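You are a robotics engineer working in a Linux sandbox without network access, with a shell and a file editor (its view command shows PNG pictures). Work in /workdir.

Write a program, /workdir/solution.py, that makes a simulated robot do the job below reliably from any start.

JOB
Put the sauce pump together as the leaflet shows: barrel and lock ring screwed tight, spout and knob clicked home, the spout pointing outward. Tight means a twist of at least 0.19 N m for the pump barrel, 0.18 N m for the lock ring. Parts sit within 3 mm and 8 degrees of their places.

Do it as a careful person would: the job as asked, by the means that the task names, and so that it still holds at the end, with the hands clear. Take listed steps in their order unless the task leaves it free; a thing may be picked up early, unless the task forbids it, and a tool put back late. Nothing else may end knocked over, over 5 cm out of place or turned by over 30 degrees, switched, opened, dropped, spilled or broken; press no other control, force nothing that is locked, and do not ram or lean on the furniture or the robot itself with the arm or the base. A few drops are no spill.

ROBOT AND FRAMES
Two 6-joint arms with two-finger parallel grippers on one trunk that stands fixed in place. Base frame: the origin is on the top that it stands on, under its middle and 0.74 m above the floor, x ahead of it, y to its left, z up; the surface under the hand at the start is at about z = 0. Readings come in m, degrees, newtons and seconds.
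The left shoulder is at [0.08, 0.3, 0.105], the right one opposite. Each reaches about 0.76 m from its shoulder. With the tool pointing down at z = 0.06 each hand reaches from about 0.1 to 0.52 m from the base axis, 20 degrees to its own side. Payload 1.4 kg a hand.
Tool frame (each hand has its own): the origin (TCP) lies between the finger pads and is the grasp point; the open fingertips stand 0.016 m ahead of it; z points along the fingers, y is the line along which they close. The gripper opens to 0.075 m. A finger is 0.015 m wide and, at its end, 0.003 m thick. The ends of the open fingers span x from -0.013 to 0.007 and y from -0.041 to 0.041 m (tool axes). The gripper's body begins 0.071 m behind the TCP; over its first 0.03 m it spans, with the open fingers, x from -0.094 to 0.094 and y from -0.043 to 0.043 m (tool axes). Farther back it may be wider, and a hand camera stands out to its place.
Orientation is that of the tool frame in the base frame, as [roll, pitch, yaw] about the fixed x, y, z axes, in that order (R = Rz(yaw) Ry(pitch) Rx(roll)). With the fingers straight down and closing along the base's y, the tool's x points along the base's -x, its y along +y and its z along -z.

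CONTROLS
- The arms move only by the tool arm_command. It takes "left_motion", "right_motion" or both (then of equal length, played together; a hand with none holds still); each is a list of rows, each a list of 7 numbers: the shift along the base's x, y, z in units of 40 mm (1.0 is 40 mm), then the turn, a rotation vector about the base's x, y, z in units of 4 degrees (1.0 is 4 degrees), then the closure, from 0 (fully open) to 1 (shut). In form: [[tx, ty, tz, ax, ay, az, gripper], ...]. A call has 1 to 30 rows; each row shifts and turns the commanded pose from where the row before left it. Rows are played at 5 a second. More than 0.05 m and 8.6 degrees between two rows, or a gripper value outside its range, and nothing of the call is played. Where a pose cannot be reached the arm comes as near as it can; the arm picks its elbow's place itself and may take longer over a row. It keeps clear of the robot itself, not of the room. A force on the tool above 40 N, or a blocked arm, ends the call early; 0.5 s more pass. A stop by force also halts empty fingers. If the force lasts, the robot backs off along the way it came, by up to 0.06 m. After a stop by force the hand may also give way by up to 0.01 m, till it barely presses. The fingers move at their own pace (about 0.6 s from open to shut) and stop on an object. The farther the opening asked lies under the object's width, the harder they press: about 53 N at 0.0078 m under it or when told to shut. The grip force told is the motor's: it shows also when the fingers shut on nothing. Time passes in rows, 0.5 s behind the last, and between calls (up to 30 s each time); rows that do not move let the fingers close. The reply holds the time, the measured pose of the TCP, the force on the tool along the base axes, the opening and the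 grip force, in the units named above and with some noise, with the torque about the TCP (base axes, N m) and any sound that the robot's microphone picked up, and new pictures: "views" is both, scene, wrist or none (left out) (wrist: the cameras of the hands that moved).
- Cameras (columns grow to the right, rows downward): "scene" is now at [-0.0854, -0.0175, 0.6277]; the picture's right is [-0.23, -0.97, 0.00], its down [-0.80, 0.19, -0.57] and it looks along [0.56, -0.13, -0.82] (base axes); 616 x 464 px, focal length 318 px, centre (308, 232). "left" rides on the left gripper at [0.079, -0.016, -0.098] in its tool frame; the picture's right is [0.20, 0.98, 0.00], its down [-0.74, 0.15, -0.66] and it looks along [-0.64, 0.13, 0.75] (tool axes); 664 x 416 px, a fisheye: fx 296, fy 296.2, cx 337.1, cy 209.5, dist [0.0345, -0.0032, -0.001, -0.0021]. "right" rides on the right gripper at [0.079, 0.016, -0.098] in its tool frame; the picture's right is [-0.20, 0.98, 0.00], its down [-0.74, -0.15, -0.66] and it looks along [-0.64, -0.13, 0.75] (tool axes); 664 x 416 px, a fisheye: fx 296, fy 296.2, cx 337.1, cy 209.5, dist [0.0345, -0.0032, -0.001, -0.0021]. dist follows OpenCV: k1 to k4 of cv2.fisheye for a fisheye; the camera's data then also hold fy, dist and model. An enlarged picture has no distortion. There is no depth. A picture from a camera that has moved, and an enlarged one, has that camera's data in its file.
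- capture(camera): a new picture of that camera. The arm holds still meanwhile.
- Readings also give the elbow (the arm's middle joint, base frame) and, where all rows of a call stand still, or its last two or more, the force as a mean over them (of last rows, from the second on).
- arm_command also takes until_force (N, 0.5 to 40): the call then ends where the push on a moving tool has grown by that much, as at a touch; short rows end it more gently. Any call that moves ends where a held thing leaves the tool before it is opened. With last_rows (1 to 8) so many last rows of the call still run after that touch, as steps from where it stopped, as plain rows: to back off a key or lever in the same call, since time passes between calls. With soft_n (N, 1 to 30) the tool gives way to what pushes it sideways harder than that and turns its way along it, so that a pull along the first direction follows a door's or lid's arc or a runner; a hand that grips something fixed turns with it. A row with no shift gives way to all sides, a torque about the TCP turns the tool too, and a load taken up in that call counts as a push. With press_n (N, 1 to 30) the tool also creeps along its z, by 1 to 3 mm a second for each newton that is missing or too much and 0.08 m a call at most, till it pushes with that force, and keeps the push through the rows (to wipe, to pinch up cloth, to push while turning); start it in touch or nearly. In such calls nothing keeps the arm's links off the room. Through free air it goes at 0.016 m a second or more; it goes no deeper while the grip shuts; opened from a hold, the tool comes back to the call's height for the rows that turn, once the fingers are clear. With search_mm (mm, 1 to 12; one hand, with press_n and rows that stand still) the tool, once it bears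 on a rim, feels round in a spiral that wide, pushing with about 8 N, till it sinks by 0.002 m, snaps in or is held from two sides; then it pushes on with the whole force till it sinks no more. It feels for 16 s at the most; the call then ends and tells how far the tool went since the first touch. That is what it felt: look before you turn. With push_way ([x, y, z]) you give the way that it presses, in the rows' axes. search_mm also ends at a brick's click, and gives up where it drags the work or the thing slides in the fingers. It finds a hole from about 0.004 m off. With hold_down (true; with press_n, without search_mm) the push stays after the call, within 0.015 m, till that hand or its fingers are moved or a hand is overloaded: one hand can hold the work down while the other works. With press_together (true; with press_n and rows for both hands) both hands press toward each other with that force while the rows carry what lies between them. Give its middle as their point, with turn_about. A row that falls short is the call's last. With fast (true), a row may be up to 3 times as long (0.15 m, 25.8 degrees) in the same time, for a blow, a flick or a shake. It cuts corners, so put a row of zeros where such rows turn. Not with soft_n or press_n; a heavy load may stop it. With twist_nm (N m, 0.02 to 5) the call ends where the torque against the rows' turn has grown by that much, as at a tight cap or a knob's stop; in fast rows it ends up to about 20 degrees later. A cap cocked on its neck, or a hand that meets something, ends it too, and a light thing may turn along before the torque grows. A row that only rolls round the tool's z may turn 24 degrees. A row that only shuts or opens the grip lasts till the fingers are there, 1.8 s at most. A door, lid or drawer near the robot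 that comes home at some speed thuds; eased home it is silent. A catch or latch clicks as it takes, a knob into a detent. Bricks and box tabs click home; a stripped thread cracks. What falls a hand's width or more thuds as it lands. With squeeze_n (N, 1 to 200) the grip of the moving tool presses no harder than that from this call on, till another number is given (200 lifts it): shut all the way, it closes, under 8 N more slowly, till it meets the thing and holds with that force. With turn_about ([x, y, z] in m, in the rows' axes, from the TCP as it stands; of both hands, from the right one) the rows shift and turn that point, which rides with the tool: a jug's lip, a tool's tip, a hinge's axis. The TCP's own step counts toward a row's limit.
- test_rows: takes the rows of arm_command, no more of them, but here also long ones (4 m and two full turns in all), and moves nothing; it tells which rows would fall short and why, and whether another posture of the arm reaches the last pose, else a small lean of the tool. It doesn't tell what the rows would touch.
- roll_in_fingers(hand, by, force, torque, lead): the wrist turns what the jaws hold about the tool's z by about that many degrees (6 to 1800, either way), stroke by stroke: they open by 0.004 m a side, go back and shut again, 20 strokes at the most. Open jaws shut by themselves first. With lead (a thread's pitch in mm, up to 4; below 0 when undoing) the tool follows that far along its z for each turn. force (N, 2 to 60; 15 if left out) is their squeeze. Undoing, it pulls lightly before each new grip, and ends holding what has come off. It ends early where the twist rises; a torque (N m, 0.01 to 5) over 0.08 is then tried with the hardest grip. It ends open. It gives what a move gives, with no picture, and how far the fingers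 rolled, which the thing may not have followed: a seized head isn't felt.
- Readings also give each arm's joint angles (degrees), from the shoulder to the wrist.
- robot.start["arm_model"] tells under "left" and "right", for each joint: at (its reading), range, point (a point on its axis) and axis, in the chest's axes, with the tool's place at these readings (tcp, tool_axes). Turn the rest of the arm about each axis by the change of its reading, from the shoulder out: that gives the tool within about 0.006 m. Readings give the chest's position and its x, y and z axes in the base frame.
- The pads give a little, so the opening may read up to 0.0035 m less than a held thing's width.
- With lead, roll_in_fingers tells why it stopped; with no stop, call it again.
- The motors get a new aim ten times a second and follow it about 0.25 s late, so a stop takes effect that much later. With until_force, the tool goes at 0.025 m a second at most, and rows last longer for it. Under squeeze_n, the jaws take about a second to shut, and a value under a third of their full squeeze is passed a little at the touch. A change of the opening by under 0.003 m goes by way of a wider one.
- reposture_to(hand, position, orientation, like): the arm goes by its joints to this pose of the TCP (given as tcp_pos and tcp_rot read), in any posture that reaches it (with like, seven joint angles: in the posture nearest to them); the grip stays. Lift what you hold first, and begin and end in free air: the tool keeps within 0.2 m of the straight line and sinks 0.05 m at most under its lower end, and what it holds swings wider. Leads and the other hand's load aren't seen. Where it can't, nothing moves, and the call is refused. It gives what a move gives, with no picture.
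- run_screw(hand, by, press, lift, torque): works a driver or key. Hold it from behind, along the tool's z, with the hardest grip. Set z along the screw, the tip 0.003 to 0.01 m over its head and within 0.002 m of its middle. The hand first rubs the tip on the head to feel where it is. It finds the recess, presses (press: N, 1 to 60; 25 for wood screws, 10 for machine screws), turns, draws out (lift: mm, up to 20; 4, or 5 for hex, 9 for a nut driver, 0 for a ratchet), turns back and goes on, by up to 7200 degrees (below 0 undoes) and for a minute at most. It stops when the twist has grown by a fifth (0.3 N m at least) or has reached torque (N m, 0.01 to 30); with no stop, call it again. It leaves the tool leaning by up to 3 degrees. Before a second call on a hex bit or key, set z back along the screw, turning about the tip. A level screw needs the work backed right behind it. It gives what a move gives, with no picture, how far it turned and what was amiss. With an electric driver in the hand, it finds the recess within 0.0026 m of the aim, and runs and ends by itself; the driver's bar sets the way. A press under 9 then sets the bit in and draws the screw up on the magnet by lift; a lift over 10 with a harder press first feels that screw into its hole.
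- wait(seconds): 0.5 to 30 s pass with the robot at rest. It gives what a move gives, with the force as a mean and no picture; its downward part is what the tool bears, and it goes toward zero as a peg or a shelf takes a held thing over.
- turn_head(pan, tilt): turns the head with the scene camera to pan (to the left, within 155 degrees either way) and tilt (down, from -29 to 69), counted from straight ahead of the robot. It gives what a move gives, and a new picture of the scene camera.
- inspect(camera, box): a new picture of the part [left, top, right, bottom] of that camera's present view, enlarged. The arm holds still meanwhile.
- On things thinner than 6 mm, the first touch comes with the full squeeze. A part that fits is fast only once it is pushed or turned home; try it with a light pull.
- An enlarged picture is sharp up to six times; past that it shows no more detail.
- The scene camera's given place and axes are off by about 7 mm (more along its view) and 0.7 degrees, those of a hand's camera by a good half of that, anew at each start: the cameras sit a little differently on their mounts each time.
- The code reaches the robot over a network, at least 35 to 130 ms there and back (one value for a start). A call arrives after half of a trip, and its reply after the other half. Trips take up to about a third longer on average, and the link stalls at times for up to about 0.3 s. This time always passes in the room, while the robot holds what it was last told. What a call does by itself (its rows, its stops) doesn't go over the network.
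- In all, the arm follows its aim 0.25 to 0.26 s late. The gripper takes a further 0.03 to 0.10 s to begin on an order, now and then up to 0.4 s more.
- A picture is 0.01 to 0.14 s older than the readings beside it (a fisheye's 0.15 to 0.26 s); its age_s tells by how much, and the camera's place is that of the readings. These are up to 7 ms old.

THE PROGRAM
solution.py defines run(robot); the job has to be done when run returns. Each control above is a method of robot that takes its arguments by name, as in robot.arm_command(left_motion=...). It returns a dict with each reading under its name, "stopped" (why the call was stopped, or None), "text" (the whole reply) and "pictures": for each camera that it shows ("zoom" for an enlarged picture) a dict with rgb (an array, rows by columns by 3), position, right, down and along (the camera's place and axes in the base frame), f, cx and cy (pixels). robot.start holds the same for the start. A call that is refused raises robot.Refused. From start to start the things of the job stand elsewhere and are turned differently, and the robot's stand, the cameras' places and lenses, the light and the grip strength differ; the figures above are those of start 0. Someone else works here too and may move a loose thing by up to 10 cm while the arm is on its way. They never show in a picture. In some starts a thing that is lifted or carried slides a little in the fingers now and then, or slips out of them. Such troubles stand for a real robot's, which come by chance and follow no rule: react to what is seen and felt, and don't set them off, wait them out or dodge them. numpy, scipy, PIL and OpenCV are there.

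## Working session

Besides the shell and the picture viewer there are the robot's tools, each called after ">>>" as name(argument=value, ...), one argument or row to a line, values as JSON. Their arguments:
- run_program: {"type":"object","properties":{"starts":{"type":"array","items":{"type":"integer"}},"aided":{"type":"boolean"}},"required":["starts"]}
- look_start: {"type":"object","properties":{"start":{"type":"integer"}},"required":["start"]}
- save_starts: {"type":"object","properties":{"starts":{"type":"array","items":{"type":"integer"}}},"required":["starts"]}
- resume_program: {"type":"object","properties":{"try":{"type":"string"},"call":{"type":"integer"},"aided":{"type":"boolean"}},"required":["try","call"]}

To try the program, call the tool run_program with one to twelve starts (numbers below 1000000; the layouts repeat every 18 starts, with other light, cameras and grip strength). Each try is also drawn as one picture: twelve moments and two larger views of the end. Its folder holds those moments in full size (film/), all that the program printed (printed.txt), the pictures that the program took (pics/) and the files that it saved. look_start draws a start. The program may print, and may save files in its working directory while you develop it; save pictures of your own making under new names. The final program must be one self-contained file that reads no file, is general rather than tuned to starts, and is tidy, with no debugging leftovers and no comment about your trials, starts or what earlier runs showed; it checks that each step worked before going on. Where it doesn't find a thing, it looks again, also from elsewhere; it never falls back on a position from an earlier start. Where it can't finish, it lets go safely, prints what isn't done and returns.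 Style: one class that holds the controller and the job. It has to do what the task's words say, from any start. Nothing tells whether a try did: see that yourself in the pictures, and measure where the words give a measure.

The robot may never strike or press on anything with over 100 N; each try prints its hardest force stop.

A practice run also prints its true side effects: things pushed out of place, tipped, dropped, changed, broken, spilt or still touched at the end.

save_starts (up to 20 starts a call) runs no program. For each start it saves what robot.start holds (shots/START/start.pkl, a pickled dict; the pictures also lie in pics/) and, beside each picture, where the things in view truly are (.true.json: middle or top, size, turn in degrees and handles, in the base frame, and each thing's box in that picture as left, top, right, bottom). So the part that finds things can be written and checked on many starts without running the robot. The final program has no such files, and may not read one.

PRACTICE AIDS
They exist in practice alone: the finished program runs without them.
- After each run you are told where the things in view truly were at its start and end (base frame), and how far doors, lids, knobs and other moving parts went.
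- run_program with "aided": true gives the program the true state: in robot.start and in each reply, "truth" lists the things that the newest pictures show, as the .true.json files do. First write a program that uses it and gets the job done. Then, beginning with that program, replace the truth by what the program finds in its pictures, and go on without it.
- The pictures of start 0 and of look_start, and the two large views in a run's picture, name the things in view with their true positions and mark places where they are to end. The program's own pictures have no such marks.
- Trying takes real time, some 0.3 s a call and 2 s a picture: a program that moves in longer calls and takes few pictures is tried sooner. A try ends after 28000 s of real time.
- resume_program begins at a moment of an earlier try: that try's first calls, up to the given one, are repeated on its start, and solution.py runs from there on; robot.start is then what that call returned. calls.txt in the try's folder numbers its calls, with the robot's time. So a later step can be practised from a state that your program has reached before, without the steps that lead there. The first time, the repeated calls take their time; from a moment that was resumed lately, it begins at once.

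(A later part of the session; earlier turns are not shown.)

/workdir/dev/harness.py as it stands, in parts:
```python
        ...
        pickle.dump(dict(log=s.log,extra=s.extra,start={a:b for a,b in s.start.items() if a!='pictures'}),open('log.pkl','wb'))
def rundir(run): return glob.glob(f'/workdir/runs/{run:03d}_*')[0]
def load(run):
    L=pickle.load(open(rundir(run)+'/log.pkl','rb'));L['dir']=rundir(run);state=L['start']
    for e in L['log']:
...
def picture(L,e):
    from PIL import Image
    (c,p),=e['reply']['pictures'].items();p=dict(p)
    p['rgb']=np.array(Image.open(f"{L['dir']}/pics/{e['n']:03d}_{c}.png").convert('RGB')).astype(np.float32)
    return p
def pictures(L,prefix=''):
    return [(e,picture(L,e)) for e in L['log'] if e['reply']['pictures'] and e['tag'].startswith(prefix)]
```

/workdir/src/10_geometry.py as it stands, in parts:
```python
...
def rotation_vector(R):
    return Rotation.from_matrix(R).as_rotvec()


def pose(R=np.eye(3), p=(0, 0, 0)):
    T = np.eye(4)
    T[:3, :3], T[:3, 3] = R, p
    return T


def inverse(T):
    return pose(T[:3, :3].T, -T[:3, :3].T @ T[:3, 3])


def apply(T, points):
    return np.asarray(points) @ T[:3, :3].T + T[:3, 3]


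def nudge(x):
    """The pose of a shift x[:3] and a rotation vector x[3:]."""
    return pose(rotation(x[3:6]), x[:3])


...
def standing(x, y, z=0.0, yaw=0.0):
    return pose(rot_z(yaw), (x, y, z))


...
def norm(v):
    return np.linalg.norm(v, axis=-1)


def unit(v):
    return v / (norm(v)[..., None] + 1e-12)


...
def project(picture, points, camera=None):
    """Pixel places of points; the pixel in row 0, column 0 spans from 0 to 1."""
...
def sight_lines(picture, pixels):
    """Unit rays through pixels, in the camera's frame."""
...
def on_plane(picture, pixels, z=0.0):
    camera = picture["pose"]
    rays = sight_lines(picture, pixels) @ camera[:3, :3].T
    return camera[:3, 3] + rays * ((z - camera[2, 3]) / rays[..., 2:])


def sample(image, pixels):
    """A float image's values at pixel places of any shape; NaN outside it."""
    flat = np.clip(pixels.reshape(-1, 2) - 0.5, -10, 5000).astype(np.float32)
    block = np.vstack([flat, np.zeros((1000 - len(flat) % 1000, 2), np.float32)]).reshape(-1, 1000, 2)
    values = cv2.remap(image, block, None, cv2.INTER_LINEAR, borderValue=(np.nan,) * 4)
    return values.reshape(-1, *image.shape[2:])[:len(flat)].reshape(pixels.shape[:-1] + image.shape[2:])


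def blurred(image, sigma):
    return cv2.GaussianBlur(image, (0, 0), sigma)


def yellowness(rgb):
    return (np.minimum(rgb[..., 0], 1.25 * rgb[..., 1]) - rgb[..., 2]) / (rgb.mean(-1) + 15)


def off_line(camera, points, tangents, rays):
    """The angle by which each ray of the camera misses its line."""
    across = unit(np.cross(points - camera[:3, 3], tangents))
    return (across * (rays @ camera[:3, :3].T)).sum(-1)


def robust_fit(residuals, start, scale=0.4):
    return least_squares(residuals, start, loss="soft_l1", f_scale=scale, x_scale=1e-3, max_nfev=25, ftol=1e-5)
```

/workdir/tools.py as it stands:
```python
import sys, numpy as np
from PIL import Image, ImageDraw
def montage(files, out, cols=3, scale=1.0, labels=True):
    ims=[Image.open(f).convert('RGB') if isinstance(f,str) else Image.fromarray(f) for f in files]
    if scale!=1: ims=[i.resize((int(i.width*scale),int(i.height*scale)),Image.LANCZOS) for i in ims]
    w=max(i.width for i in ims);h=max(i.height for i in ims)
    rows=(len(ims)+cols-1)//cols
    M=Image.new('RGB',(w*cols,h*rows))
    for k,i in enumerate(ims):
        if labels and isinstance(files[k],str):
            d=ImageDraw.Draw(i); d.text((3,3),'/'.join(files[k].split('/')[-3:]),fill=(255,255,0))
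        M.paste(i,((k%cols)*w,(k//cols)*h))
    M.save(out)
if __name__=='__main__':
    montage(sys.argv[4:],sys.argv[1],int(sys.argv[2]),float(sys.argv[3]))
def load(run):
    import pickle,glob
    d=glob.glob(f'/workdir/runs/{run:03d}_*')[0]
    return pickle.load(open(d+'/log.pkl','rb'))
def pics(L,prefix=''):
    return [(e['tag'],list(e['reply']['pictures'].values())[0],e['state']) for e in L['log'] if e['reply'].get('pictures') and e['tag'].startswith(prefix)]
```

>>> run_program(
  starts=[1,2,3,4,5,6,7,8,9,10,11,12],
  aided=true,
)

```text
start 1: the program ran to its end; ended at 133 s after 124 calls; force stops 0; side effects: none; picture: runs/007_start1/film.png
truly, at the start (base frame, m): valve foot middle [0.092, 0.024, 0.022], turned -84.0 degrees; large ball middle [0.457, -0.112, 0.01], turned 165.0 degrees; return spring middle [0.324, 0.254, 0.018], turned 120.0 degrees; plunger middle [0.393, 0.336, 0.05], turned -78.0 degrees; lid gasket middle [0.235, 0.356, 0.004], turned -82.0 degrees; pump lid middle [0.412, 0.216, 0.007], turned -92.0 degrees; portion collar middle [0.388, -0.167, 0.005], turned -70.0 degrees; portion collar middle [0.31, 0.098, 0.005], turned 8.0 degrees; pump barrel middle [0.341, 0.503, 0.05], turned 44.0 degrees; spout tube middle [0.398, 0.028, 0.068], turned 37.0 degrees; lock ring middle [0.242, 0.111, 0.009], turned -104.0 degrees; plunger knob middle [0.312, 0.147, 0.012], turned -10.0 degrees; jet strainer middle [0.391, -0.297, 0.016], turned 90.0 degrees; jet strainer middle [0.391, -0.253, 0.016], turned 90.0 degrees; jet strainer middle [0.347, -0.297, 0.016], turned 90.0 degrees; jet strainer middle [0.347, -0.253, 0.016], turned 90.0 degrees
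truly, at the end (base frame, m): valve foot middle [0.092, 0.024, 0.022], turned -84.0 degrees; large ball middle [0.457, -0.112, 0.01], turned 165.0 degrees; small ball middle [0.203, -0.133, 0.007], turned -128.0 degrees; return spring middle [0.324, 0.254, 0.018], turned 120.0 degrees; plunger middle [0.393, 0.336, 0.05], turned -78.0 degrees; lid gasket middle [0.235, 0.356, 0.004], turned -82.0 degrees; pump lid middle [0.412, 0.216, 0.007], turned -92.0 degrees; portion collar middle [0.388, -0.167, 0.005], turned -70.0 degrees; portion collar middle [0.31, 0.098, 0.005], turned 8.0 degrees; pump barrel middle [0.341, 0.503, 0.05], turned 44.0 degrees; spout tube middle [0.398, 0.028, 0.068], turned 37.0 degrees; lock ring middle [0.242, 0.111, 0.009], turned -104.0 degrees; plunger knob middle [0.312, 0.147, 0.012], turned -10.0 degrees; spray header middle [0.305, -0.52, 0.02], turned -90.0 degrees; jet strainer middle [0.259, -0.297, 0.016], turned 90.0 degrees; jet strainer middle [0.303, -0.297, 0.016], turned 90.0 degrees

start 2: the program ran to its end; ended at 136 s after 124 calls; force stops 0; side effects: none; picture: runs/007_start2/film.png
truly, at the start (base frame, m): valve foot middle [0.139, 0.083, 0.022], turned -96.0 degrees; large ball middle [0.172, -0.049, 0.01], turned 118.0 degrees; small ball middle [0.295, -0.04, 0.007], turned -74.0 degrees; return spring middle [0.178, -0.105, 0.018], turned -111.0 degrees; plunger middle [0.454, 0.206, 0.05], turned 48.0 degrees; lid gasket middle [0.332, 0.041, 0.004], turned 168.0 degrees; pump lid middle [0.403, -0.084, 0.007], turned 9.0 degrees; portion collar middle [0.228, -0.088, 0.005], turned -74.0 degrees; portion collar middle [0.318, -0.267, 0.005], turned 172.0 degrees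; pump barrel middle [0.212, 0.198, 0.05], turned -109.0 degrees; spout tube middle [0.41, -0.205, 0.068], turned 0.0 degrees; lock ring middle [0.414, -0.289, 0.009], turned 174.0 degrees; plunger knob middle [0.317, -0.329, 0.012], turned -163.0 degrees; drying block middle [0.33, -0.205, 0.017], turned -90.0 degrees; jet strainer middle [0.391, -0.453, 0.016], turned 90.0 degrees; jet strainer middle [0.347, -0.453, 0.016], turned 90.0 degrees
truly, at the end (base frame, m): valve foot middle [0.139, 0.083, 0.022], turned -96.0 degrees; large ball middle [0.172, -0.049, 0.01], turned 118.0 degrees; small ball middle [0.295, -0.04, 0.007], turned -74.0 degrees; return spring middle [0.178, -0.105, 0.018], turned -111.0 degrees; plunger middle [0.454, 0.206, 0.05], turned 48.0 degrees; lid gasket middle [0.332, 0.041, 0.004], turned 168.0 degrees; pump lid middle [0.403, -0.084, 0.007], turned 9.0 degrees; portion collar middle [0.228, -0.088, 0.005], turned -74.0 degrees; portion collar middle [0.318, -0.267, 0.005], turned 172.0 degrees; pump barrel middle [0.212, 0.198, 0.05], turned -109.0 degrees; spout tube middle [0.41, -0.205, 0.068], turned 0.0 degrees; lock ring middle [0.414, -0.289, 0.009], turned 174.0 degrees; plunger knob middle [0.317, -0.329, 0.012], turned -163.0 degrees; jet strainer middle [0.259, -0.497, 0.016], turned 90.0 degrees; jet strainer middle [0.259, -0.453, 0.016], turned 90.0 degrees; jet strainer middle [0.303, -0.497, 0.016], turned 90.0 degrees

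start 3: the program ran to its end; ended at 132 s after 125 calls; force stops 0; side effects: none; picture: runs/007_start3/film.png
truly, at the start (base frame, m): valve foot middle [0.464, 0.354, 0.022], turned 74.0 degrees; large ball middle [0.313, -0.046, 0.01], turned 102.0 degrees; small ball middle [0.331, 0.14, 0.007], turned 60.0 degrees; return spring middle [0.146, 0.094, 0.018], turned -84.0 degrees; plunger middle [0.258, 0.377, 0.05], turned -100.0 degrees; lid gasket middle [0.189, -0.019, 0.004], turned -144.0 degrees; pump lid middle [0.435, 0.159, 0.007], turned -81.0 degrees; portion collar middle [0.216, 0.146, 0.005], turned 33.0 degrees; portion collar middle [0.226, 0.071, 0.005], turned -170.0 degrees; pump barrel middle [0.07, 0.149, 0.05], turned -98.0 degrees; spout tube middle [0.427, -0.14, 0.068], turned -5.0 degrees; lock ring middle [0.274, 0.21, 0.009], turned -100.0 degrees; plunger knob middle [0.338, 0.08, 0.012], turned -109.0 degrees; jet strainer middle [0.391, -0.353, 0.016], turned 90.0 degrees; jet strainer middle [0.347, -0.353, 0.016], turned 90.0 degrees; jet strainer middle [0.391, -0.397, 0.016], turned 90.0 degrees
truly, at the end (base frame, m): valve foot middle [0.464, 0.354, 0.022], turned 74.0 degrees; large ball middle [0.313, -0.046, 0.01], turned 102.0 degrees; small ball middle [0.331, 0.14, 0.007], turned 60.0 degrees; return spring middle [0.146, 0.094, 0.018], turned -84.0 degrees; plunger middle [0.258, 0.377, 0.05], turned -100.0 degrees; lid gasket middle [0.189, -0.019, 0.004], turned -144.0 degrees; pump lid middle [0.435, 0.159, 0.007], turned -81.0 degrees; portion collar middle [0.216, 0.146, 0.005], turned 33.0 degrees; portion collar middle [0.226, 0.071, 0.005], turned -170.0 degrees; pump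 barrel middle [0.07, 0.149, 0.05], turned -98.0 degrees; spout tube middle [0.427, -0.14, 0.068], turned -5.0 degrees; lock ring middle [0.274, 0.21, 0.009], turned -100.0 degrees; plunger knob middle [0.338, 0.08, 0.012], turned -109.0 degrees; spray header middle [0.305, -0.62, 0.02], turned -90.0 degrees; jet strainer middle [0.259, -0.397, 0.016], turned 90.0 degrees; jet strainer middle [0.259, -0.353, 0.016], turned 90.0 degrees

start 4: the program ran to its end; ended at 129 s after 124 calls; force stops 0; side effects: none; picture: runs/007_start4/film.png
truly, at the start (base frame, m): valve foot middle [0.258, 0.014, 0.022], turned 73.0 degrees; large ball middle [0.181, -0.294, 0.01], turned -118.0 degrees; small ball middle [0.399, -0.11, 0.007], turned 90.0 degrees; return spring middle [0.29, 0.111, 0.018], turned 134.0 degrees; plunger middle [0.384, 0.287, 0.05], turned -32.0 degrees; lid gasket middle [0.201, 0.212, 0.004], turned 65.0 degrees; pump lid middle [0.369, 0.072, 0.007], turned -92.0 degrees; portion collar middle [0.18, -0.041, 0.005], turned -172.0 degrees; portion collar middle [0.181, 0.008, 0.005], turned 122.0 degrees; pump barrel middle [0.292, 0.219, 0.05], turned 48.0 degrees; spout tube middle [0.331, -0.173, 0.068], turned 1.0 degrees; lock ring middle [0.003, -0.127, 0.009], turned 60.0 degrees; plunger knob middle [0.364, -0.041, 0.012], turned -44.0 degrees; jet strainer middle [0.341, -0.403, 0.016], turned 90.0 degrees; jet strainer middle [0.297, -0.403, 0.016], turned 90.0 degrees; jet strainer middle [0.341, -0.447, 0.016], turned 90.0 degrees
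truly, at the end (base frame, m): valve foot middle [0.258, 0.014, 0.022], turned 73.0 degrees; large ball middle [0.181, -0.294, 0.01], turned -118.0 degrees; small ball middle [0.399, -0.11, 0.007], turned 90.0 degrees; return spring middle [0.29, 0.111, 0.018], turned 134.0 degrees; plunger middle [0.384, 0.287, 0.05], turned -32.0 degrees; lid gasket middle [0.201, 0.212, 0.004], turned 65.0 degrees; pump lid middle [0.369, 0.072, 0.007], turned -92.0 degrees; portion collar middle [0.18, -0.041, 0.005], turned -172.0 degrees; portion collar middle [0.181, 0.008, 0.005], turned 122.0 degrees; pump barrel middle [0.292, 0.219, 0.05], turned 48.0 degrees; spout tube middle [0.331, -0.173, 0.068], turned 1.0 degrees; lock ring middle [0.003, -0.127, 0.009], turned 60.0 degrees; plunger knob middle [0.364, -0.041, 0.012], turned -44.0 degrees; jet strainer middle [0.209, -0.447, 0.016], turned 90.0 degrees; jet strainer middle [0.209, -0.403, 0.016], turned 90.0 degrees; jet strainer middle [0.253, -0.447, 0.016], turned 90.0 degrees

start 5: the program ran to its end; ended at 129 s after 125 calls; force stops 0; side effects: none; picture: runs/007_start5/film.png
truly, at the start (base frame, m): valve foot middle [0.298, 0.014, 0.022], turned -136.0 degrees; large ball middle [0.198, 0.149, 0.01], turned 86.0 degrees; small ball middle [0.336, 0.17, 0.007], turned -145.0 degrees; return spring middle [0.497, 0.331, 0.018], turned -135.0 degrees; plunger middle [0.304, 0.31, 0.05], turned -173.0 degrees; lid gasket middle [0.138, 0.044, 0.004], turned 102.0 degrees; pump lid middle [0.443, 0.137, 0.007], turned -88.0 degrees; portion collar middle [0.186, -0.04, 0.005], turned -126.0 degrees; portion collar middle [0.215, -0.211, 0.005], turned 174.0 degrees;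 pump barrel middle [0.281, 0.173, 0.05], turned -167.0 degrees; spout tube middle [0.449, -0.13, 0.068], turned 2.0 degrees; lock ring middle [0.42, -0.025, 0.009], turned -109.0 degrees; plunger knob middle [0.268, -0.271, 0.012], turned 168.0 degrees; jet strainer middle [0.391, -0.353, 0.016], turned 90.0 degrees; jet strainer middle [0.347, -0.353, 0.016], turned 90.0 degrees; jet strainer middle [0.391, -0.397, 0.016], turned 90.0 degrees
truly, at the end (base frame, m): valve foot middle [0.298, 0.014, 0.022], turned -136.0 degrees; large ball middle [0.198, 0.149, 0.01], turned 86.0 degrees; small ball middle [0.336, 0.17, 0.007], turned -145.0 degrees; return spring middle [0.497, 0.331, 0.018], turned -135.0 degrees; plunger middle [0.304, 0.31, 0.05], turned -173.0 degrees; lid gasket middle [0.138, 0.044, 0.004], turned 102.0 degrees; pump lid middle [0.443, 0.137, 0.007], turned -88.0 degrees; portion collar middle [0.186, -0.04, 0.005], turned -126.0 degrees; portion collar middle [0.215, -0.211, 0.005], turned 174.0 degrees; pump barrel middle [0.281, 0.173, 0.05], turned -167.0 degrees; spout tube middle [0.449, -0.13, 0.068], turned 2.0 degrees; lock ring middle [0.42, -0.025, 0.009], turned -109.0 degrees; plunger knob middle [0.268, -0.271, 0.012], turned 168.0 degrees; spray header middle [0.305, -0.62, 0.02], turned -90.0 degrees; jet strainer middle [0.259, -0.397, 0.016], turned 90.0 degrees; jet strainer middle [0.259, -0.353, 0.016], turned 90.0 degrees

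start 6: the program ran to its end; ended at 132 s after 124 calls; force stops 0; side effects: none; picture: runs/007_start6/film.png
truly, at the start (base frame, m): valve foot middle [0.271, -0.071, 0.022], turned -32.0 degrees; large ball middle [0.146, -0.152, 0.01], turned 158.0 degrees; small ball middle [0.269, -0.249, 0.007], turned 14.0 degrees; return spring middle [0.35, 0.016, 0.018], turned -166.0 degrees; plunger middle [0.43, -0.008, 0.05], turned 22.0 degrees; lid gasket middle [0.153, 0.044, 0.004], turned 123.0 degrees; pump lid middle [0.389, 0.089, 0.007], turned 1.0 degrees; portion collar middle [0.41, -0.299, 0.005], turned 63.0 degrees; portion collar middle [0.436, -0.243, 0.005], turned 92.0 degrees; pump barrel middle [0.275, 0.208, 0.05], turned 132.0 degrees; spout tube middle [0.443, -0.182, 0.068], turned -4.0 degrees; lock ring middle [0.405, 0.233, 0.009], turned -112.0 degrees; plunger knob middle [0.172, -0.205, 0.012], turned 81.0 degrees; drying block middle [0.363, -0.176, 0.017], turned -94.0 degrees; jet strainer middle [0.391, -0.453, 0.016], turned 90.0 degrees; jet strainer middle [0.347, -0.453, 0.016], turned 90.0 degrees
truly, at the end (base frame, m): valve foot middle [0.271, -0.071, 0.022], turned -32.0 degrees; large ball middle [0.146, -0.152, 0.01], turned 158.0 degrees; small ball middle [0.269, -0.249, 0.007], turned 14.0 degrees; return spring middle [0.35, 0.016, 0.018], turned -166.0 degrees; plunger middle [0.43, -0.008, 0.05], turned 22.0 degrees; lid gasket middle [0.153, 0.044, 0.004], turned 123.0 degrees; pump lid middle [0.389, 0.089, 0.007], turned 1.0 degrees; portion collar middle [0.41, -0.299, 0.005], turned 63.0 degrees; portion collar middle [0.436, -0.243, 0.005], turned 92.0 degrees; pump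 barrel middle [0.275, 0.208, 0.05], turned 132.0 degrees; spout tube middle [0.443, -0.182, 0.068], turned -4.0 degrees; lock ring middle [0.405, 0.233, 0.009], turned -112.0 degrees; plunger knob middle [0.172, -0.205, 0.012], turned 81.0 degrees; jet strainer middle [0.259, -0.497, 0.016], turned 90.0 degrees; jet strainer middle [0.259, -0.453, 0.016], turned 90.0 degrees; jet strainer middle [0.303, -0.497, 0.016], turned 90.0 degrees

start 7: the program ran to its end; ended at 131 s after 124 calls; force stops 0; side effects: none; picture: runs/007_start7/film.png
truly, at the start (base frame, m): valve foot middle [0.291, -0.075, 0.022], turned 105.0 degrees; large ball middle [0.365, -0.063, 0.01], turned -92.0 degrees; small ball middle [0.315, -0.315, 0.007], turned 84.0 degrees; return spring middle [0.352, 0.142, 0.018], turned 178.0 degrees; plunger middle [0.36, 0.058, 0.05], turned -164.0 degrees; lid gasket middle [0.212, 0.173, 0.004], turned 38.0 degrees; pump lid middle [0.439, -0.043, 0.007], turned -93.0 degrees; portion collar middle [0.229, -0.323, 0.005], turned -173.0 degrees; portion collar middle [0.415, -0.292, 0.005], turned -65.0 degrees; pump barrel middle [0.369, 0.248, 0.05], turned 138.0 degrees; spout tube middle [0.363, -0.237, 0.068], turned -20.0 degrees; lock ring middle [0.353, -0.388, 0.009], turned 75.0 degrees; plunger knob middle [0.08, -0.117, 0.012], turned 105.0 degrees; drying block middle [0.288, -0.209, 0.017], turned -110.0 degrees; jet strainer middle [0.391, -0.503, 0.016], turned 90.0 degrees; jet strainer middle [0.347, -0.503, 0.016], turned 90.0 degrees
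truly, at the end (base frame, m): valve foot middle [0.291, -0.075, 0.022], turned 105.0 degrees; large ball middle [0.365, -0.063, 0.01], turned -92.0 degrees; small ball middle [0.315, -0.315, 0.007], turned 84.0 degrees; return spring middle [0.352, 0.142, 0.018], turned 178.0 degrees; plunger middle [0.36, 0.058, 0.05], turned -164.0 degrees; lid gasket middle [0.212, 0.173, 0.004], turned 38.0 degrees; pump lid middle [0.439, -0.043, 0.007], turned -93.0 degrees; portion collar middle [0.229, -0.323, 0.005], turned -173.0 degrees; portion collar middle [0.415, -0.292, 0.005], turned -65.0 degrees; pump barrel middle [0.369, 0.248, 0.05], turned 138.0 degrees; spout tube middle [0.363, -0.237, 0.068], turned -20.0 degrees; lock ring middle [0.353, -0.388, 0.009], turned 75.0 degrees; plunger knob middle [0.08, -0.117, 0.012], turned 105.0 degrees; jet strainer middle [0.259, -0.547, 0.016], turned 90.0 degrees; jet strainer middle [0.259, -0.503, 0.016], turned 90.0 degrees; jet strainer middle [0.303, -0.547, 0.016], turned 90.0 degrees

start 8: the program ran to its end; ended at 128 s after 123 calls; force stops 0; side effects: none; picture: runs/007_start8/film.png
truly, at the start (base frame, m): valve foot middle [0.316, 0.172, 0.022], turned -11.0 degrees; large ball middle [0.398, -0.148, 0.01], turned -87.0 degrees; return spring middle [0.243, -0.121, 0.018], turned -59.0 degrees; plunger middle [0.307, 0.061, 0.05], turned -76.0 degrees; lid gasket middle [0.322, -0.121, 0.004], turned -34.0 degrees; pump lid middle [0.437, 0.024, 0.007], turned -101.0 degrees; portion collar middle [0.104, -0.038, 0.005], turned 57.0 degrees; portion collar middle [0.317, -0.32, 0.005], turned 115.0 degrees; pump barrel middle [0.154, 0.129, 0.05], turned 124.0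 degrees; spout tube middle [0.435, -0.211, 0.068], turned 11.0 degrees; lock ring middle [0.412, -0.117, 0.009], turned 89.0 degrees; plunger knob middle [0.306, -0.033, 0.012], turned 157.0 degrees; drying block middle [0.356, -0.226, 0.017], turned -79.0 degrees; jet strainer middle [0.391, -0.453, 0.016], turned 90.0 degrees; jet strainer middle [0.347, -0.453, 0.016], turned 90.0 degrees; jet strainer middle [0.303, -0.453, 0.016], turned 90.0 degrees
truly, at the end (base frame, m): valve foot middle [0.316, 0.172, 0.022], turned -11.0 degrees; large ball middle [0.398, -0.148, 0.01], turned -87.0 degrees; small ball middle [0.227, 0.103, 0.007], turned 36.0 degrees; return spring middle [0.243, -0.121, 0.018], turned -59.0 degrees; plunger middle [0.307, 0.061, 0.05], turned -76.0 degrees; lid gasket middle [0.322, -0.121, 0.004], turned -34.0 degrees; pump lid middle [0.437, 0.024, 0.007], turned -101.0 degrees; portion collar middle [0.104, -0.038, 0.005], turned 57.0 degrees; portion collar middle [0.317, -0.32, 0.005], turned 115.0 degrees; pump barrel middle [0.154, 0.129, 0.05], turned 124.0 degrees; spout tube middle [0.435, -0.211, 0.068], turned 11.0 degrees; lock ring middle [0.412, -0.117, 0.009], turned 89.0 degrees; plunger knob middle [0.306, -0.033, 0.012], turned 157.0 degrees; jet strainer middle [0.259, -0.497, 0.016], turned 90.0 degrees; jet strainer middle [0.259, -0.453, 0.016], turned 90.0 degrees; jet strainer middle [0.303, -0.497, 0.016], turned 90.0 degrees

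start 9: the program ran to its end; ended at 132 s after 123 calls; force stops 0; side effects: none; picture: runs/007_start9/film.png
truly, at the start (base frame, m): valve foot middle [0.232, 0.01, 0.022], turned 36.0 degrees; large ball middle [0.237, -0.431, 0.01], turned -101.0 degrees; return spring middle [0.083, -0.011, 0.018], turned 1.0 degrees; plunger middle [0.472, 0.21, 0.05], turned 70.0 degrees; lid gasket middle [0.409, 0.158, 0.004], turned -95.0 degrees; pump lid middle [0.377, -0.018, 0.007], turned -96.0 degrees; portion collar middle [0.378, -0.151, 0.005], turned -70.0 degrees; portion collar middle [0.23, -0.193, 0.005], turned 133.0 degrees; pump barrel middle [0.312, 0.223, 0.05], turned 123.0 degrees; spout tube middle [0.345, -0.256, 0.068], turned 14.0 degrees; lock ring middle [0.227, -0.123, 0.009], turned -22.0 degrees; plunger knob middle [0.289, -0.379, 0.012], turned 175.0 degrees; drying block middle [0.267, -0.276, 0.017], turned -76.0 degrees; jet strainer middle [0.341, -0.503, 0.016], turned 90.0 degrees; sauce pump leaflet middle [0.562, -0.106, 0.133], turned -91.0 degrees; jet strainer middle [0.297, -0.503, 0.016], turned 90.0 degrees
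truly, at the end (base frame, m): valve foot middle [0.232, 0.01, 0.022], turned 36.0 degrees; large ball middle [0.237, -0.431, 0.01], turned -101.0 degrees; small ball middle [0.122, -0.028, 0.007], turned 171.0 degrees; return spring middle [0.083, -0.011, 0.018], turned 1.0 degrees; plunger middle [0.472, 0.21, 0.05], turned 70.0 degrees; lid gasket middle [0.409, 0.158, 0.004], turned -95.0 degrees; pump lid middle [0.377, -0.018, 0.007], turned -96.0 degrees; portion collar middle [0.378, -0.151, 0.005], turned -70.0 degrees; portion collar middle [0.23, -0.193, 0.005], turned 133.0 degrees; pump barrel middle [0.312, 0.223, 0.05], turned 123.0 degrees; spout tube middle [0.345, -0.256, 0.068], turned 14.0 degrees; lock ring middle [0.227, -0.123, 0.009], turned -22.0 degrees; plunger knob middle [0.289, -0.379, 0.012], turned 175.0 degrees; jet strainer middle [0.209, -0.547, 0.016], turned 90.0 degrees; jet strainer middle [0.209, -0.503, 0.016], turned 90.0 degrees; jet strainer middle [0.253, -0.547, 0.016], turned 90.0 degrees

start 10: the program ran to its end; ended at 133 s after 124 calls; force stops 0; side effects: none; picture: runs/007_start10/film.png
truly, at the start (base frame, m): valve foot middle [0.111, -0.109, 0.022], turned -86.0 degrees; large ball middle [0.435, -0.005, 0.01], turned 113.0 degrees; small ball middle [0.431, -0.221, 0.007], turned 66.0 degrees; return spring middle [0.263, 0.268, 0.018], turned 68.0 degrees; plunger middle [0.2, 0.259, 0.05], turned 79.0 degrees; lid gasket middle [0.212, -0.031, 0.004], turned -4.0 degrees; pump lid middle [0.336, 0.023, 0.007], turned -87.0 degrees; portion collar middle [0.179, -0.242, 0.005], turned 61.0 degrees; portion collar middle [0.431, -0.068, 0.005], turned -34.0 degrees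; pump barrel middle [0.215, 0.077, 0.05], turned -91.0 degrees; spout tube middle [0.36, -0.155, 0.068], turned 0.0 degrees; lock ring middle [0.172, -0.338, 0.009], turned -6.0 degrees; plunger knob middle [0.344, -0.223, 0.012], turned -138.0 degrees; jet strainer middle [0.341, -0.403, 0.016], turned 90.0 degrees; jet strainer middle [0.297, -0.403, 0.016], turned 90.0 degrees; jet strainer middle [0.341, -0.447, 0.016], turned 90.0 degrees
truly, at the end (base frame, m): valve foot middle [0.111, -0.109, 0.022], turned -86.0 degrees; large ball middle [0.435, -0.005, 0.01], turned 113.0 degrees; return spring middle [0.263, 0.268, 0.018], turned 68.0 degrees; plunger middle [0.2, 0.259, 0.05], turned 79.0 degrees; lid gasket middle [0.212, -0.031, 0.004], turned -4.0 degrees; pump lid middle [0.336, 0.023, 0.007], turned -87.0 degrees; portion collar middle [0.179, -0.242, 0.005], turned 61.0 degrees; portion collar middle [0.431, -0.068, 0.005], turned -34.0 degrees; pump barrel middle [0.215, 0.077, 0.05], turned -91.0 degrees; spout tube middle [0.36, -0.155, 0.068], turned 0.0 degrees; lock ring middle [0.172, -0.338, 0.009], turned -6.0 degrees; plunger knob middle [0.344, -0.223, 0.012], turned -138.0 degrees; jet strainer middle [0.209, -0.447, 0.016], turned 90.0 degrees; jet strainer middle [0.209, -0.403, 0.016], turned 90.0 degrees; jet strainer middle [0.253, -0.447, 0.016], turned 90.0 degrees; spray header middle [0.255, -0.67, 0.02], turned -90.0 degrees

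start 11: the program ran to its end; ended at 139 s after 123 calls; force stops 0; side effects: none; picture: runs/007_start11/film.png
truly, at the start (base frame, m): valve foot middle [0.278, 0.091, 0.022], turned -170.0 degrees; large ball middle [0.449, -0.283, 0.01], turned 88.0 degrees; return spring middle [0.398, 0.106, 0.018], turned 173.0 degrees; plunger middle [0.148, 0.163, 0.05], turned 94.0 degrees; lid gasket middle [0.383, 0.205, 0.004], turned -76.0 degrees; pump lid middle [0.414, -0.063, 0.007], turned -105.0 degrees; portion collar middle [0.313, -0.135, 0.005], turned -88.0 degrees; pump barrel middle [0.505, 0.251, 0.05], turned 27.0 degrees; spout tube middle [0.4, -0.236, 0.068], turned -11.0 degrees; lock ring middle [0.276, -0.022, 0.009], turned -156.0 degrees; plunger knob middle [0.331, -0.318, 0.012], turned 163.0 degrees; drying block middle [0.321, -0.221, 0.017], turned -101.0 degrees; jet strainer middle [0.391, -0.453, 0.016], turned 90.0 degrees; jet strainer middle [0.347, -0.453, 0.016], turned 90.0 degrees; jet strainer middle [0.303, -0.453, 0.016], turned 90.0 degrees; strainer block middle [0.325, -0.475, 0.007], turned -90.0 degrees
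truly, at the end (base frame, m): valve foot middle [0.278, 0.091, 0.022], turned -170.0 degrees; large ball middle [0.449, -0.283, 0.01], turned 88.0 degrees; small ball middle [0.13, -0.091, 0.007], turned 17.0 degrees; return spring middle [0.398, 0.106, 0.018], turned 173.0 degrees; plunger middle [0.148, 0.163, 0.05], turned 94.0 degrees; lid gasket middle [0.383, 0.205, 0.004], turned -76.0 degrees; pump lid middle [0.414, -0.063, 0.007], turned -105.0 degrees; portion collar middle [0.157, -0.366, 0.005], turned -138.0 degrees; portion collar middle [0.313, -0.135, 0.005], turned -88.0 degrees; pump barrel middle [0.505, 0.251, 0.05], turned 27.0 degrees; spout tube middle [0.4, -0.236, 0.068], turned -11.0 degrees; lock ring middle [0.276, -0.022, 0.009], turned -156.0 degrees; plunger knob middle [0.331, -0.318, 0.012], turned 163.0 degrees; jet strainer middle [0.259, -0.497, 0.016], turned 90.0 degrees; jet strainer middle [0.259, -0.453, 0.016], turned 90.0 degrees; jet strainer middle [0.303, -0.497, 0.016], turned 90.0 degrees

start 12: the program ran to its end; ended at 134 s after 124 calls; force stops 0; side effects: none; picture: runs/007_start12/film.png
truly, at the start (base frame, m): valve foot middle [0.332, 0.073, 0.022], turned 65.0 degrees; large ball middle [0.199, -0.173, 0.01], turned -25.0 degrees; return spring middle [0.199, -0.125, 0.018], turned 101.0 degrees; lid gasket middle [0.346, 0.395, 0.004], turned 89.0 degrees; pump lid middle [0.174, 0.148, 0.007], turned -11.0 degrees; portion collar middle [0.245, -0.27, 0.005], turned -147.0 degrees; portion collar middle [0.196, 0.049, 0.005], turned 76.0 degrees; pump barrel middle [0.391, 0.206, 0.05], turned -31.0 degrees; spout tube middle [0.433, -0.065, 0.068], turned 1.0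 degrees; lock ring middle [0.513, -0.19, 0.009], turned 99.0 degrees; plunger knob middle [0.121, 0.011, 0.012], turned -125.0 degrees; jet strainer middle [0.391, -0.353, 0.016], turned 90.0 degrees; jet strainer middle [0.347, -0.353, 0.016], turned 90.0 degrees; jet strainer middle [0.391, -0.397, 0.016], turned 90.0 degrees; jet strainer middle [0.303, -0.353, 0.016], turned 90.0 degrees; jet strainer middle [0.347, -0.397, 0.016], turned 90.0 degrees
truly, at the end (base frame, m): valve foot middle [0.332, 0.073, 0.022], turned 65.0 degrees; large ball middle [0.199, -0.173, 0.01], turned -25.0 degrees; small ball middle [0.206, -0.024, 0.007], turned 159.0 degrees; return spring middle [0.199, -0.125, 0.018], turned 101.0 degrees; plunger middle [0.19, 0.375, 0.05], turned 118.0 degrees; lid gasket middle [0.346, 0.395, 0.004], turned 89.0 degrees; pump lid middle [0.174, 0.148, 0.007], turned -11.0 degrees; portion collar middle [0.245, -0.27, 0.005], turned -147.0 degrees; portion collar middle [0.196, 0.049, 0.005], turned 76.0 degrees; pump barrel middle [0.391, 0.206, 0.05], turned -31.0 degrees; spout tube middle [0.433, -0.065, 0.068], turned 1.0 degrees; lock ring middle [0.513, -0.19, 0.009], turned 99.0 degrees; plunger knob middle [0.121, 0.011, 0.012], turned -125.0 degrees; jet strainer middle [0.259, -0.397, 0.016], turned 90.0 degrees; spray header middle [0.305, -0.62, 0.02], turned -90.0 degrees; jet strainer middle [0.259, -0.353, 0.016], turned 90.0 degrees
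```

```bash
ls /workdir/runs
```

```text
002_start0
003_start0
004_start0
005_start0
006_start0
007_start1
007_start10
007_start11
007_start12
007_start2
007_start3
007_start4
007_start5
007_start6
007_start7
007_start8
007_start9
```

```bash
cd /workdir
python3 - <<'EOF'
import re
s=open('/workdir/dev/harness.py').read()
s=s.replace("""def rundir(run): return glob.glob(f'/workdir/runs/{run:03d}_*')[0]
def load(run):
    L=pickle.load(open(rundir(run)+'/log.pkl','rb'));L['dir']=rundir(run);state=L['start']""","""def rundir(run,start='*'): return glob.glob(f'/workdir/runs/{run:03d}_start{start}')[0]
def load(run,start='*'):
    L=pickle.load(open(rundir(run,start)+'/log.pkl','rb'));L['dir']=rundir(run,start);state=L['start']""")
open('/workdir/dev/harness.py','w').write(s)
EOF
cat > src/20_calibration.py <<'EOF'


# ---------------------------------------------------------------- landmarks and calibration

TAPE_SIZE, TAPE_WIDTH = np.array([0.268, 0.568]), 0.012
PLATE_HOLES = np.array([[x, s * y, 0.0] for s in (1, -1) for y in (0.21, 0.25) for x in (0.04, 0.08)])


def tape_line(frame):
    """Points and tangents on the middle of the tape frame (x, y, yaw, depth, width)."""
    points, tangents = [], []
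    for along, count in ((0, 20), (1, 40)):
        for side in (-1, 1):
            p = np.zeros((count, 3))
            p[:, along] = np.linspace(-1, 1, count) * (frame[3 + along] / 2 - 0.015)
            p[:, 1 - along] = side * frame[4 - along] / 2
            points.append(p)
            tangents.append(np.tile(np.eye(3)[along], (count, 1)))
    place = standing(frame[0], frame[1], 0, frame[2])
    return apply(place, np.vstack(points)), np.vstack(tangents) @ place[:3, :3].T


def yellow_map(picture, sigma):
    return blurred(np.clip(yellowness(picture["rgb"]) - 0.15, 0, 0.5), sigma)


def guess_tape(picture):
    """The tape frame, to a centimetre, from a whole scene picture."""
    yellow = yellow_map(picture, 1.5)
    shifts = np.array(list(product(np.arange(0.2, 0.5, 0.008), np.arange(-0.3, 0.3, 0.008), [0.0])))
    best = []
    for yaw in np.arange(-12, 13, 2) * DEG:
        points = tape_line([0, 0, yaw, *TAPE_SIZE])[0][::2]
        score = np.nansum(sample(yellow, project(picture, shifts[:, None] + points)), 1)
        best.append((score.max(), *shifts[score.argmax(), :2], yaw))
    return np.array([*max(best)[1:], *TAPE_SIZE])


def see_tape(picture, camera, frame, reach):
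    """Indices into tape_line where the tape is plainly seen, and the rays to its middle there."""
    points, tangents = tape_line(frame)
    across, step = np.cross(tangents, UP), 0.4 * MM
    offsets = np.arange(-TAPE_WIDTH / 2 - reach, TAPE_WIDTH / 2 + reach, step)
    strips = sample(picture["rgb"], project(picture, points[:, None] + offsets[:, None] * across[:, None], camera))
    found, middles = [], []
    for i in np.nonzero(np.isfinite(strips).all((1, 2)))[0]:
        yellow, grey = yellowness(strips[i]), strips[i].mean(-1)
        low, high = np.percentile(yellow, (15, 85))
        level = (low + high) / 2
        flanks = np.nonzero(np.diff(yellow > level))[0]
        if high - low < 0.4 or grey.min() < 0.55 * np.median(grey) or len(flanks) != 2 or yellow[0] > level:
            continue
        edges = offsets[flanks] + step * (level - yellow[flanks]) / (yellow[flanks + 1] - yellow[flanks])
        if abs(edges[1] - edges[0] - TAPE_WIDTH) < 3 * MM:
            found.append(i)
            middles.append(points[i] + edges.mean() * across[i])
    return np.array(found, int), unit(apply(inverse(camera), np.reshape(middles, (-1, 3))))


def see_plate_holes(tiles):
    """Rays to the holes in the arms' base plates, as (index into PLATE_HOLES, ray)."""
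    found = []
    for tile in tiles:
        grey = tile["rgb"].mean(-1)
        bright = (grey > 1.45 * cv2.medianBlur(grey.astype(np.uint8), 31)).astype(np.uint8)
        _, _, stats, centres = cv2.connectedComponentsWithStats(bright)
        for (_, _, width, height, area), centre in zip(stats[1:], centres[1:] + 0.5):
            spot = on_plane(tile, centre)
            size = 0.0056 * tile["f"] / ((spot - tile["pose"][:3, 3]) @ tile["pose"][:3, 2])
            round_hole = 0.7 < min(width, height) / size and max(width, height) / size < 1.5 and area > 0.5 * size ** 2
            if round_hole and norm(PLATE_HOLES - spot).min() < 0.04:
                found.append((spot, sight_lines(tile, centre)))
    if not found:
        return []
    misses = np.array([spot for spot, _ in found])[:, None] - PLATE_HOLES
    shift = max(misses.reshape(-1, 3), key=lambda s: (norm(misses - s) < 0.008).any(0).sum() - norm(s))
    return [(hole, found[k][1]) for k, hole in zip(*np.nonzero(norm(misses - shift) < 0.008))]


def calibrate_scene(whole, tiles):
    """The true pose of the scene camera and the tape frame, or None if the landmarks are missing."""
    holes = see_plate_holes(tiles)
    if len({hole for hole, _ in holes}) < 5:
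        return None
    spots, hole_rays = PLATE_HOLES[[hole for hole, _ in holes]], np.array([ray for _, ray in holes])
    camera, frame = whole["pose"], guess_tape(whole)
    x, seen, rays = np.r_[np.zeros(6), frame], [], []

    def residuals(x, with_holes):
        trial = camera @ nudge(x)
        points, tangents = tape_line(x[6:])
        hole_misses = np.cross(unit(apply(inverse(trial), spots)), hole_rays).ravel()
        return np.r_[1200 * off_line(trial, points[seen], tangents[seen], rays), 2400 * with_holes * hole_misses,
                     x[:3] / 0.02, x[3:6] / 0.04, (x[9:] - TAPE_SIZE) / 0.002]

    for reach, with_holes in ((0.016, 0), (0.012, 1), (0.008, 1)):
        views = [see_tape(tile, camera @ nudge(x), x[6:], reach) for tile in tiles]
        seen, rays = (np.concatenate(column) for column in zip(*views))
        if len(seen) < 30:
            return None
        x = robust_fit(lambda x: residuals(x, with_holes), x).x
    return camera @ nudge(x), x[6:]
EOF
cat > build.sh <<'EOF'
#!/bin/sh
cd /workdir; cat src/*.py > pump.py
EOF
chmod +x build.sh; ./build.sh; cat > dev/t_scene.py <<'EOF'
import sys;sys.path[:0]=['/workdir','/workdir/dev']
from pump import *; from harness import *
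import time
np.set_printoptions(precision=3,suppress=True,linewidth=200)
def nom(p): p['pose']=pose(np.array([p['right'],p['down'],p['along']]).T,p['position']);return p
if __name__=='__main__':
  out={}
  for s in range(1,13):
    L=load(7,s);whole=nom(pictures(L,'scene')[0][1]);tiles=[nom(p) for e,p in pictures(L,'tile')]
    t=time.time();H=see_plate_holes(tiles);r=calibrate_scene(whole,tiles)
    if r is None: print(s,'none',len(H));continue
    d=inverse(whole['pose'])@r[0];out[s]=r
    print(s,len(H),len({h for h,_ in H}),d[:3,3]*1e3,rotation_vector(d[:3,:3])/DEG,r[1]*1e3,round(time.time()-t,1))
  pickle.dump(out,open('/workdir/tmp/scene7.pkl','wb'))
EOF
python3 dev/t_scene.py
python3 - <<'EOF'
import sys;sys.path[:0]=['/workdir','/workdir/dev']
from t_scene import *
from tools import montage
ims=[]
for s in (1,5):
  L=load(7,s)
  for h in ('left','right'):
    P=np.array([p['rgb'] for e,p in pictures(L,'cal '+h)]);ims.append(np.percentile(P,85,axis=0).astype(np.uint8)[100:,90:590])
    ims+=[cv2.resize(p['rgb'].astype(np.uint8),None,fx=.5,fy=.5) for e,p in pictures(L,'tips '+h)]
montage(ims,'tmp/a.png',3,0.9)
EOF
```

```text
Traceback (most recent call last):
  File "/workdir/dev/t_scene.py", line 9, in <module>
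    L=load(7,s);whole=nom(pictures(L,'scene')[0][1]);tiles=[nom(p) for e,p in pictures(L,'tile')]
                          ~~~~~~~~^^^^^^^^^^^
  File "/workdir/dev/harness.py", line 31, in pictures
    return [(e,picture(L,e)) for e in L['log'] if e['reply']['pictures'] and e['tag'].startswith(prefix)]
               ~~~~~~~^^^^^
  File "/workdir/dev/harness.py", line 28, in picture
    p['rgb']=np.array(Image.open(f"{L['dir']}/pics/{e['n']:03d}_{c}.png").convert('RGB')).astype(np.float32)
                      ~~~~~~~~~~^^^^^^^^^^^^^^^^^^^^^^^^^^^^^^^^^^^^^^^^^
FileNotFoundError: [Errno 2] No such file or directory: '/workdir/runs/007_start1/pics/005_scene.png'
Traceback (most recent call last):
  File "<stdin>", line 8, in <module>
  File "/workdir/dev/harness.py", line 31, in pictures
    return [(e,picture(L,e)) for e in L['log'] if e['reply']['pictures'] and e['tag'].startswith(prefix)]
               ~~~~~~~^^^^^
  File "/workdir/dev/harness.py", line 28, in picture
    p['rgb']=np.array(Image.open(f"{L['dir']}/pics/{e['n']:03d}_{c}.png").convert('RGB')).astype(np.float32)
                      ~~~~~~~~~~^^^^^^^^^^^^^^^^^^^^^^^^^^^^^^^^^^^^^^^^^
FileNotFoundError: [Errno 2] No such file or directory: '/workdir/runs/007_start1/pics/082_left.png'
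```

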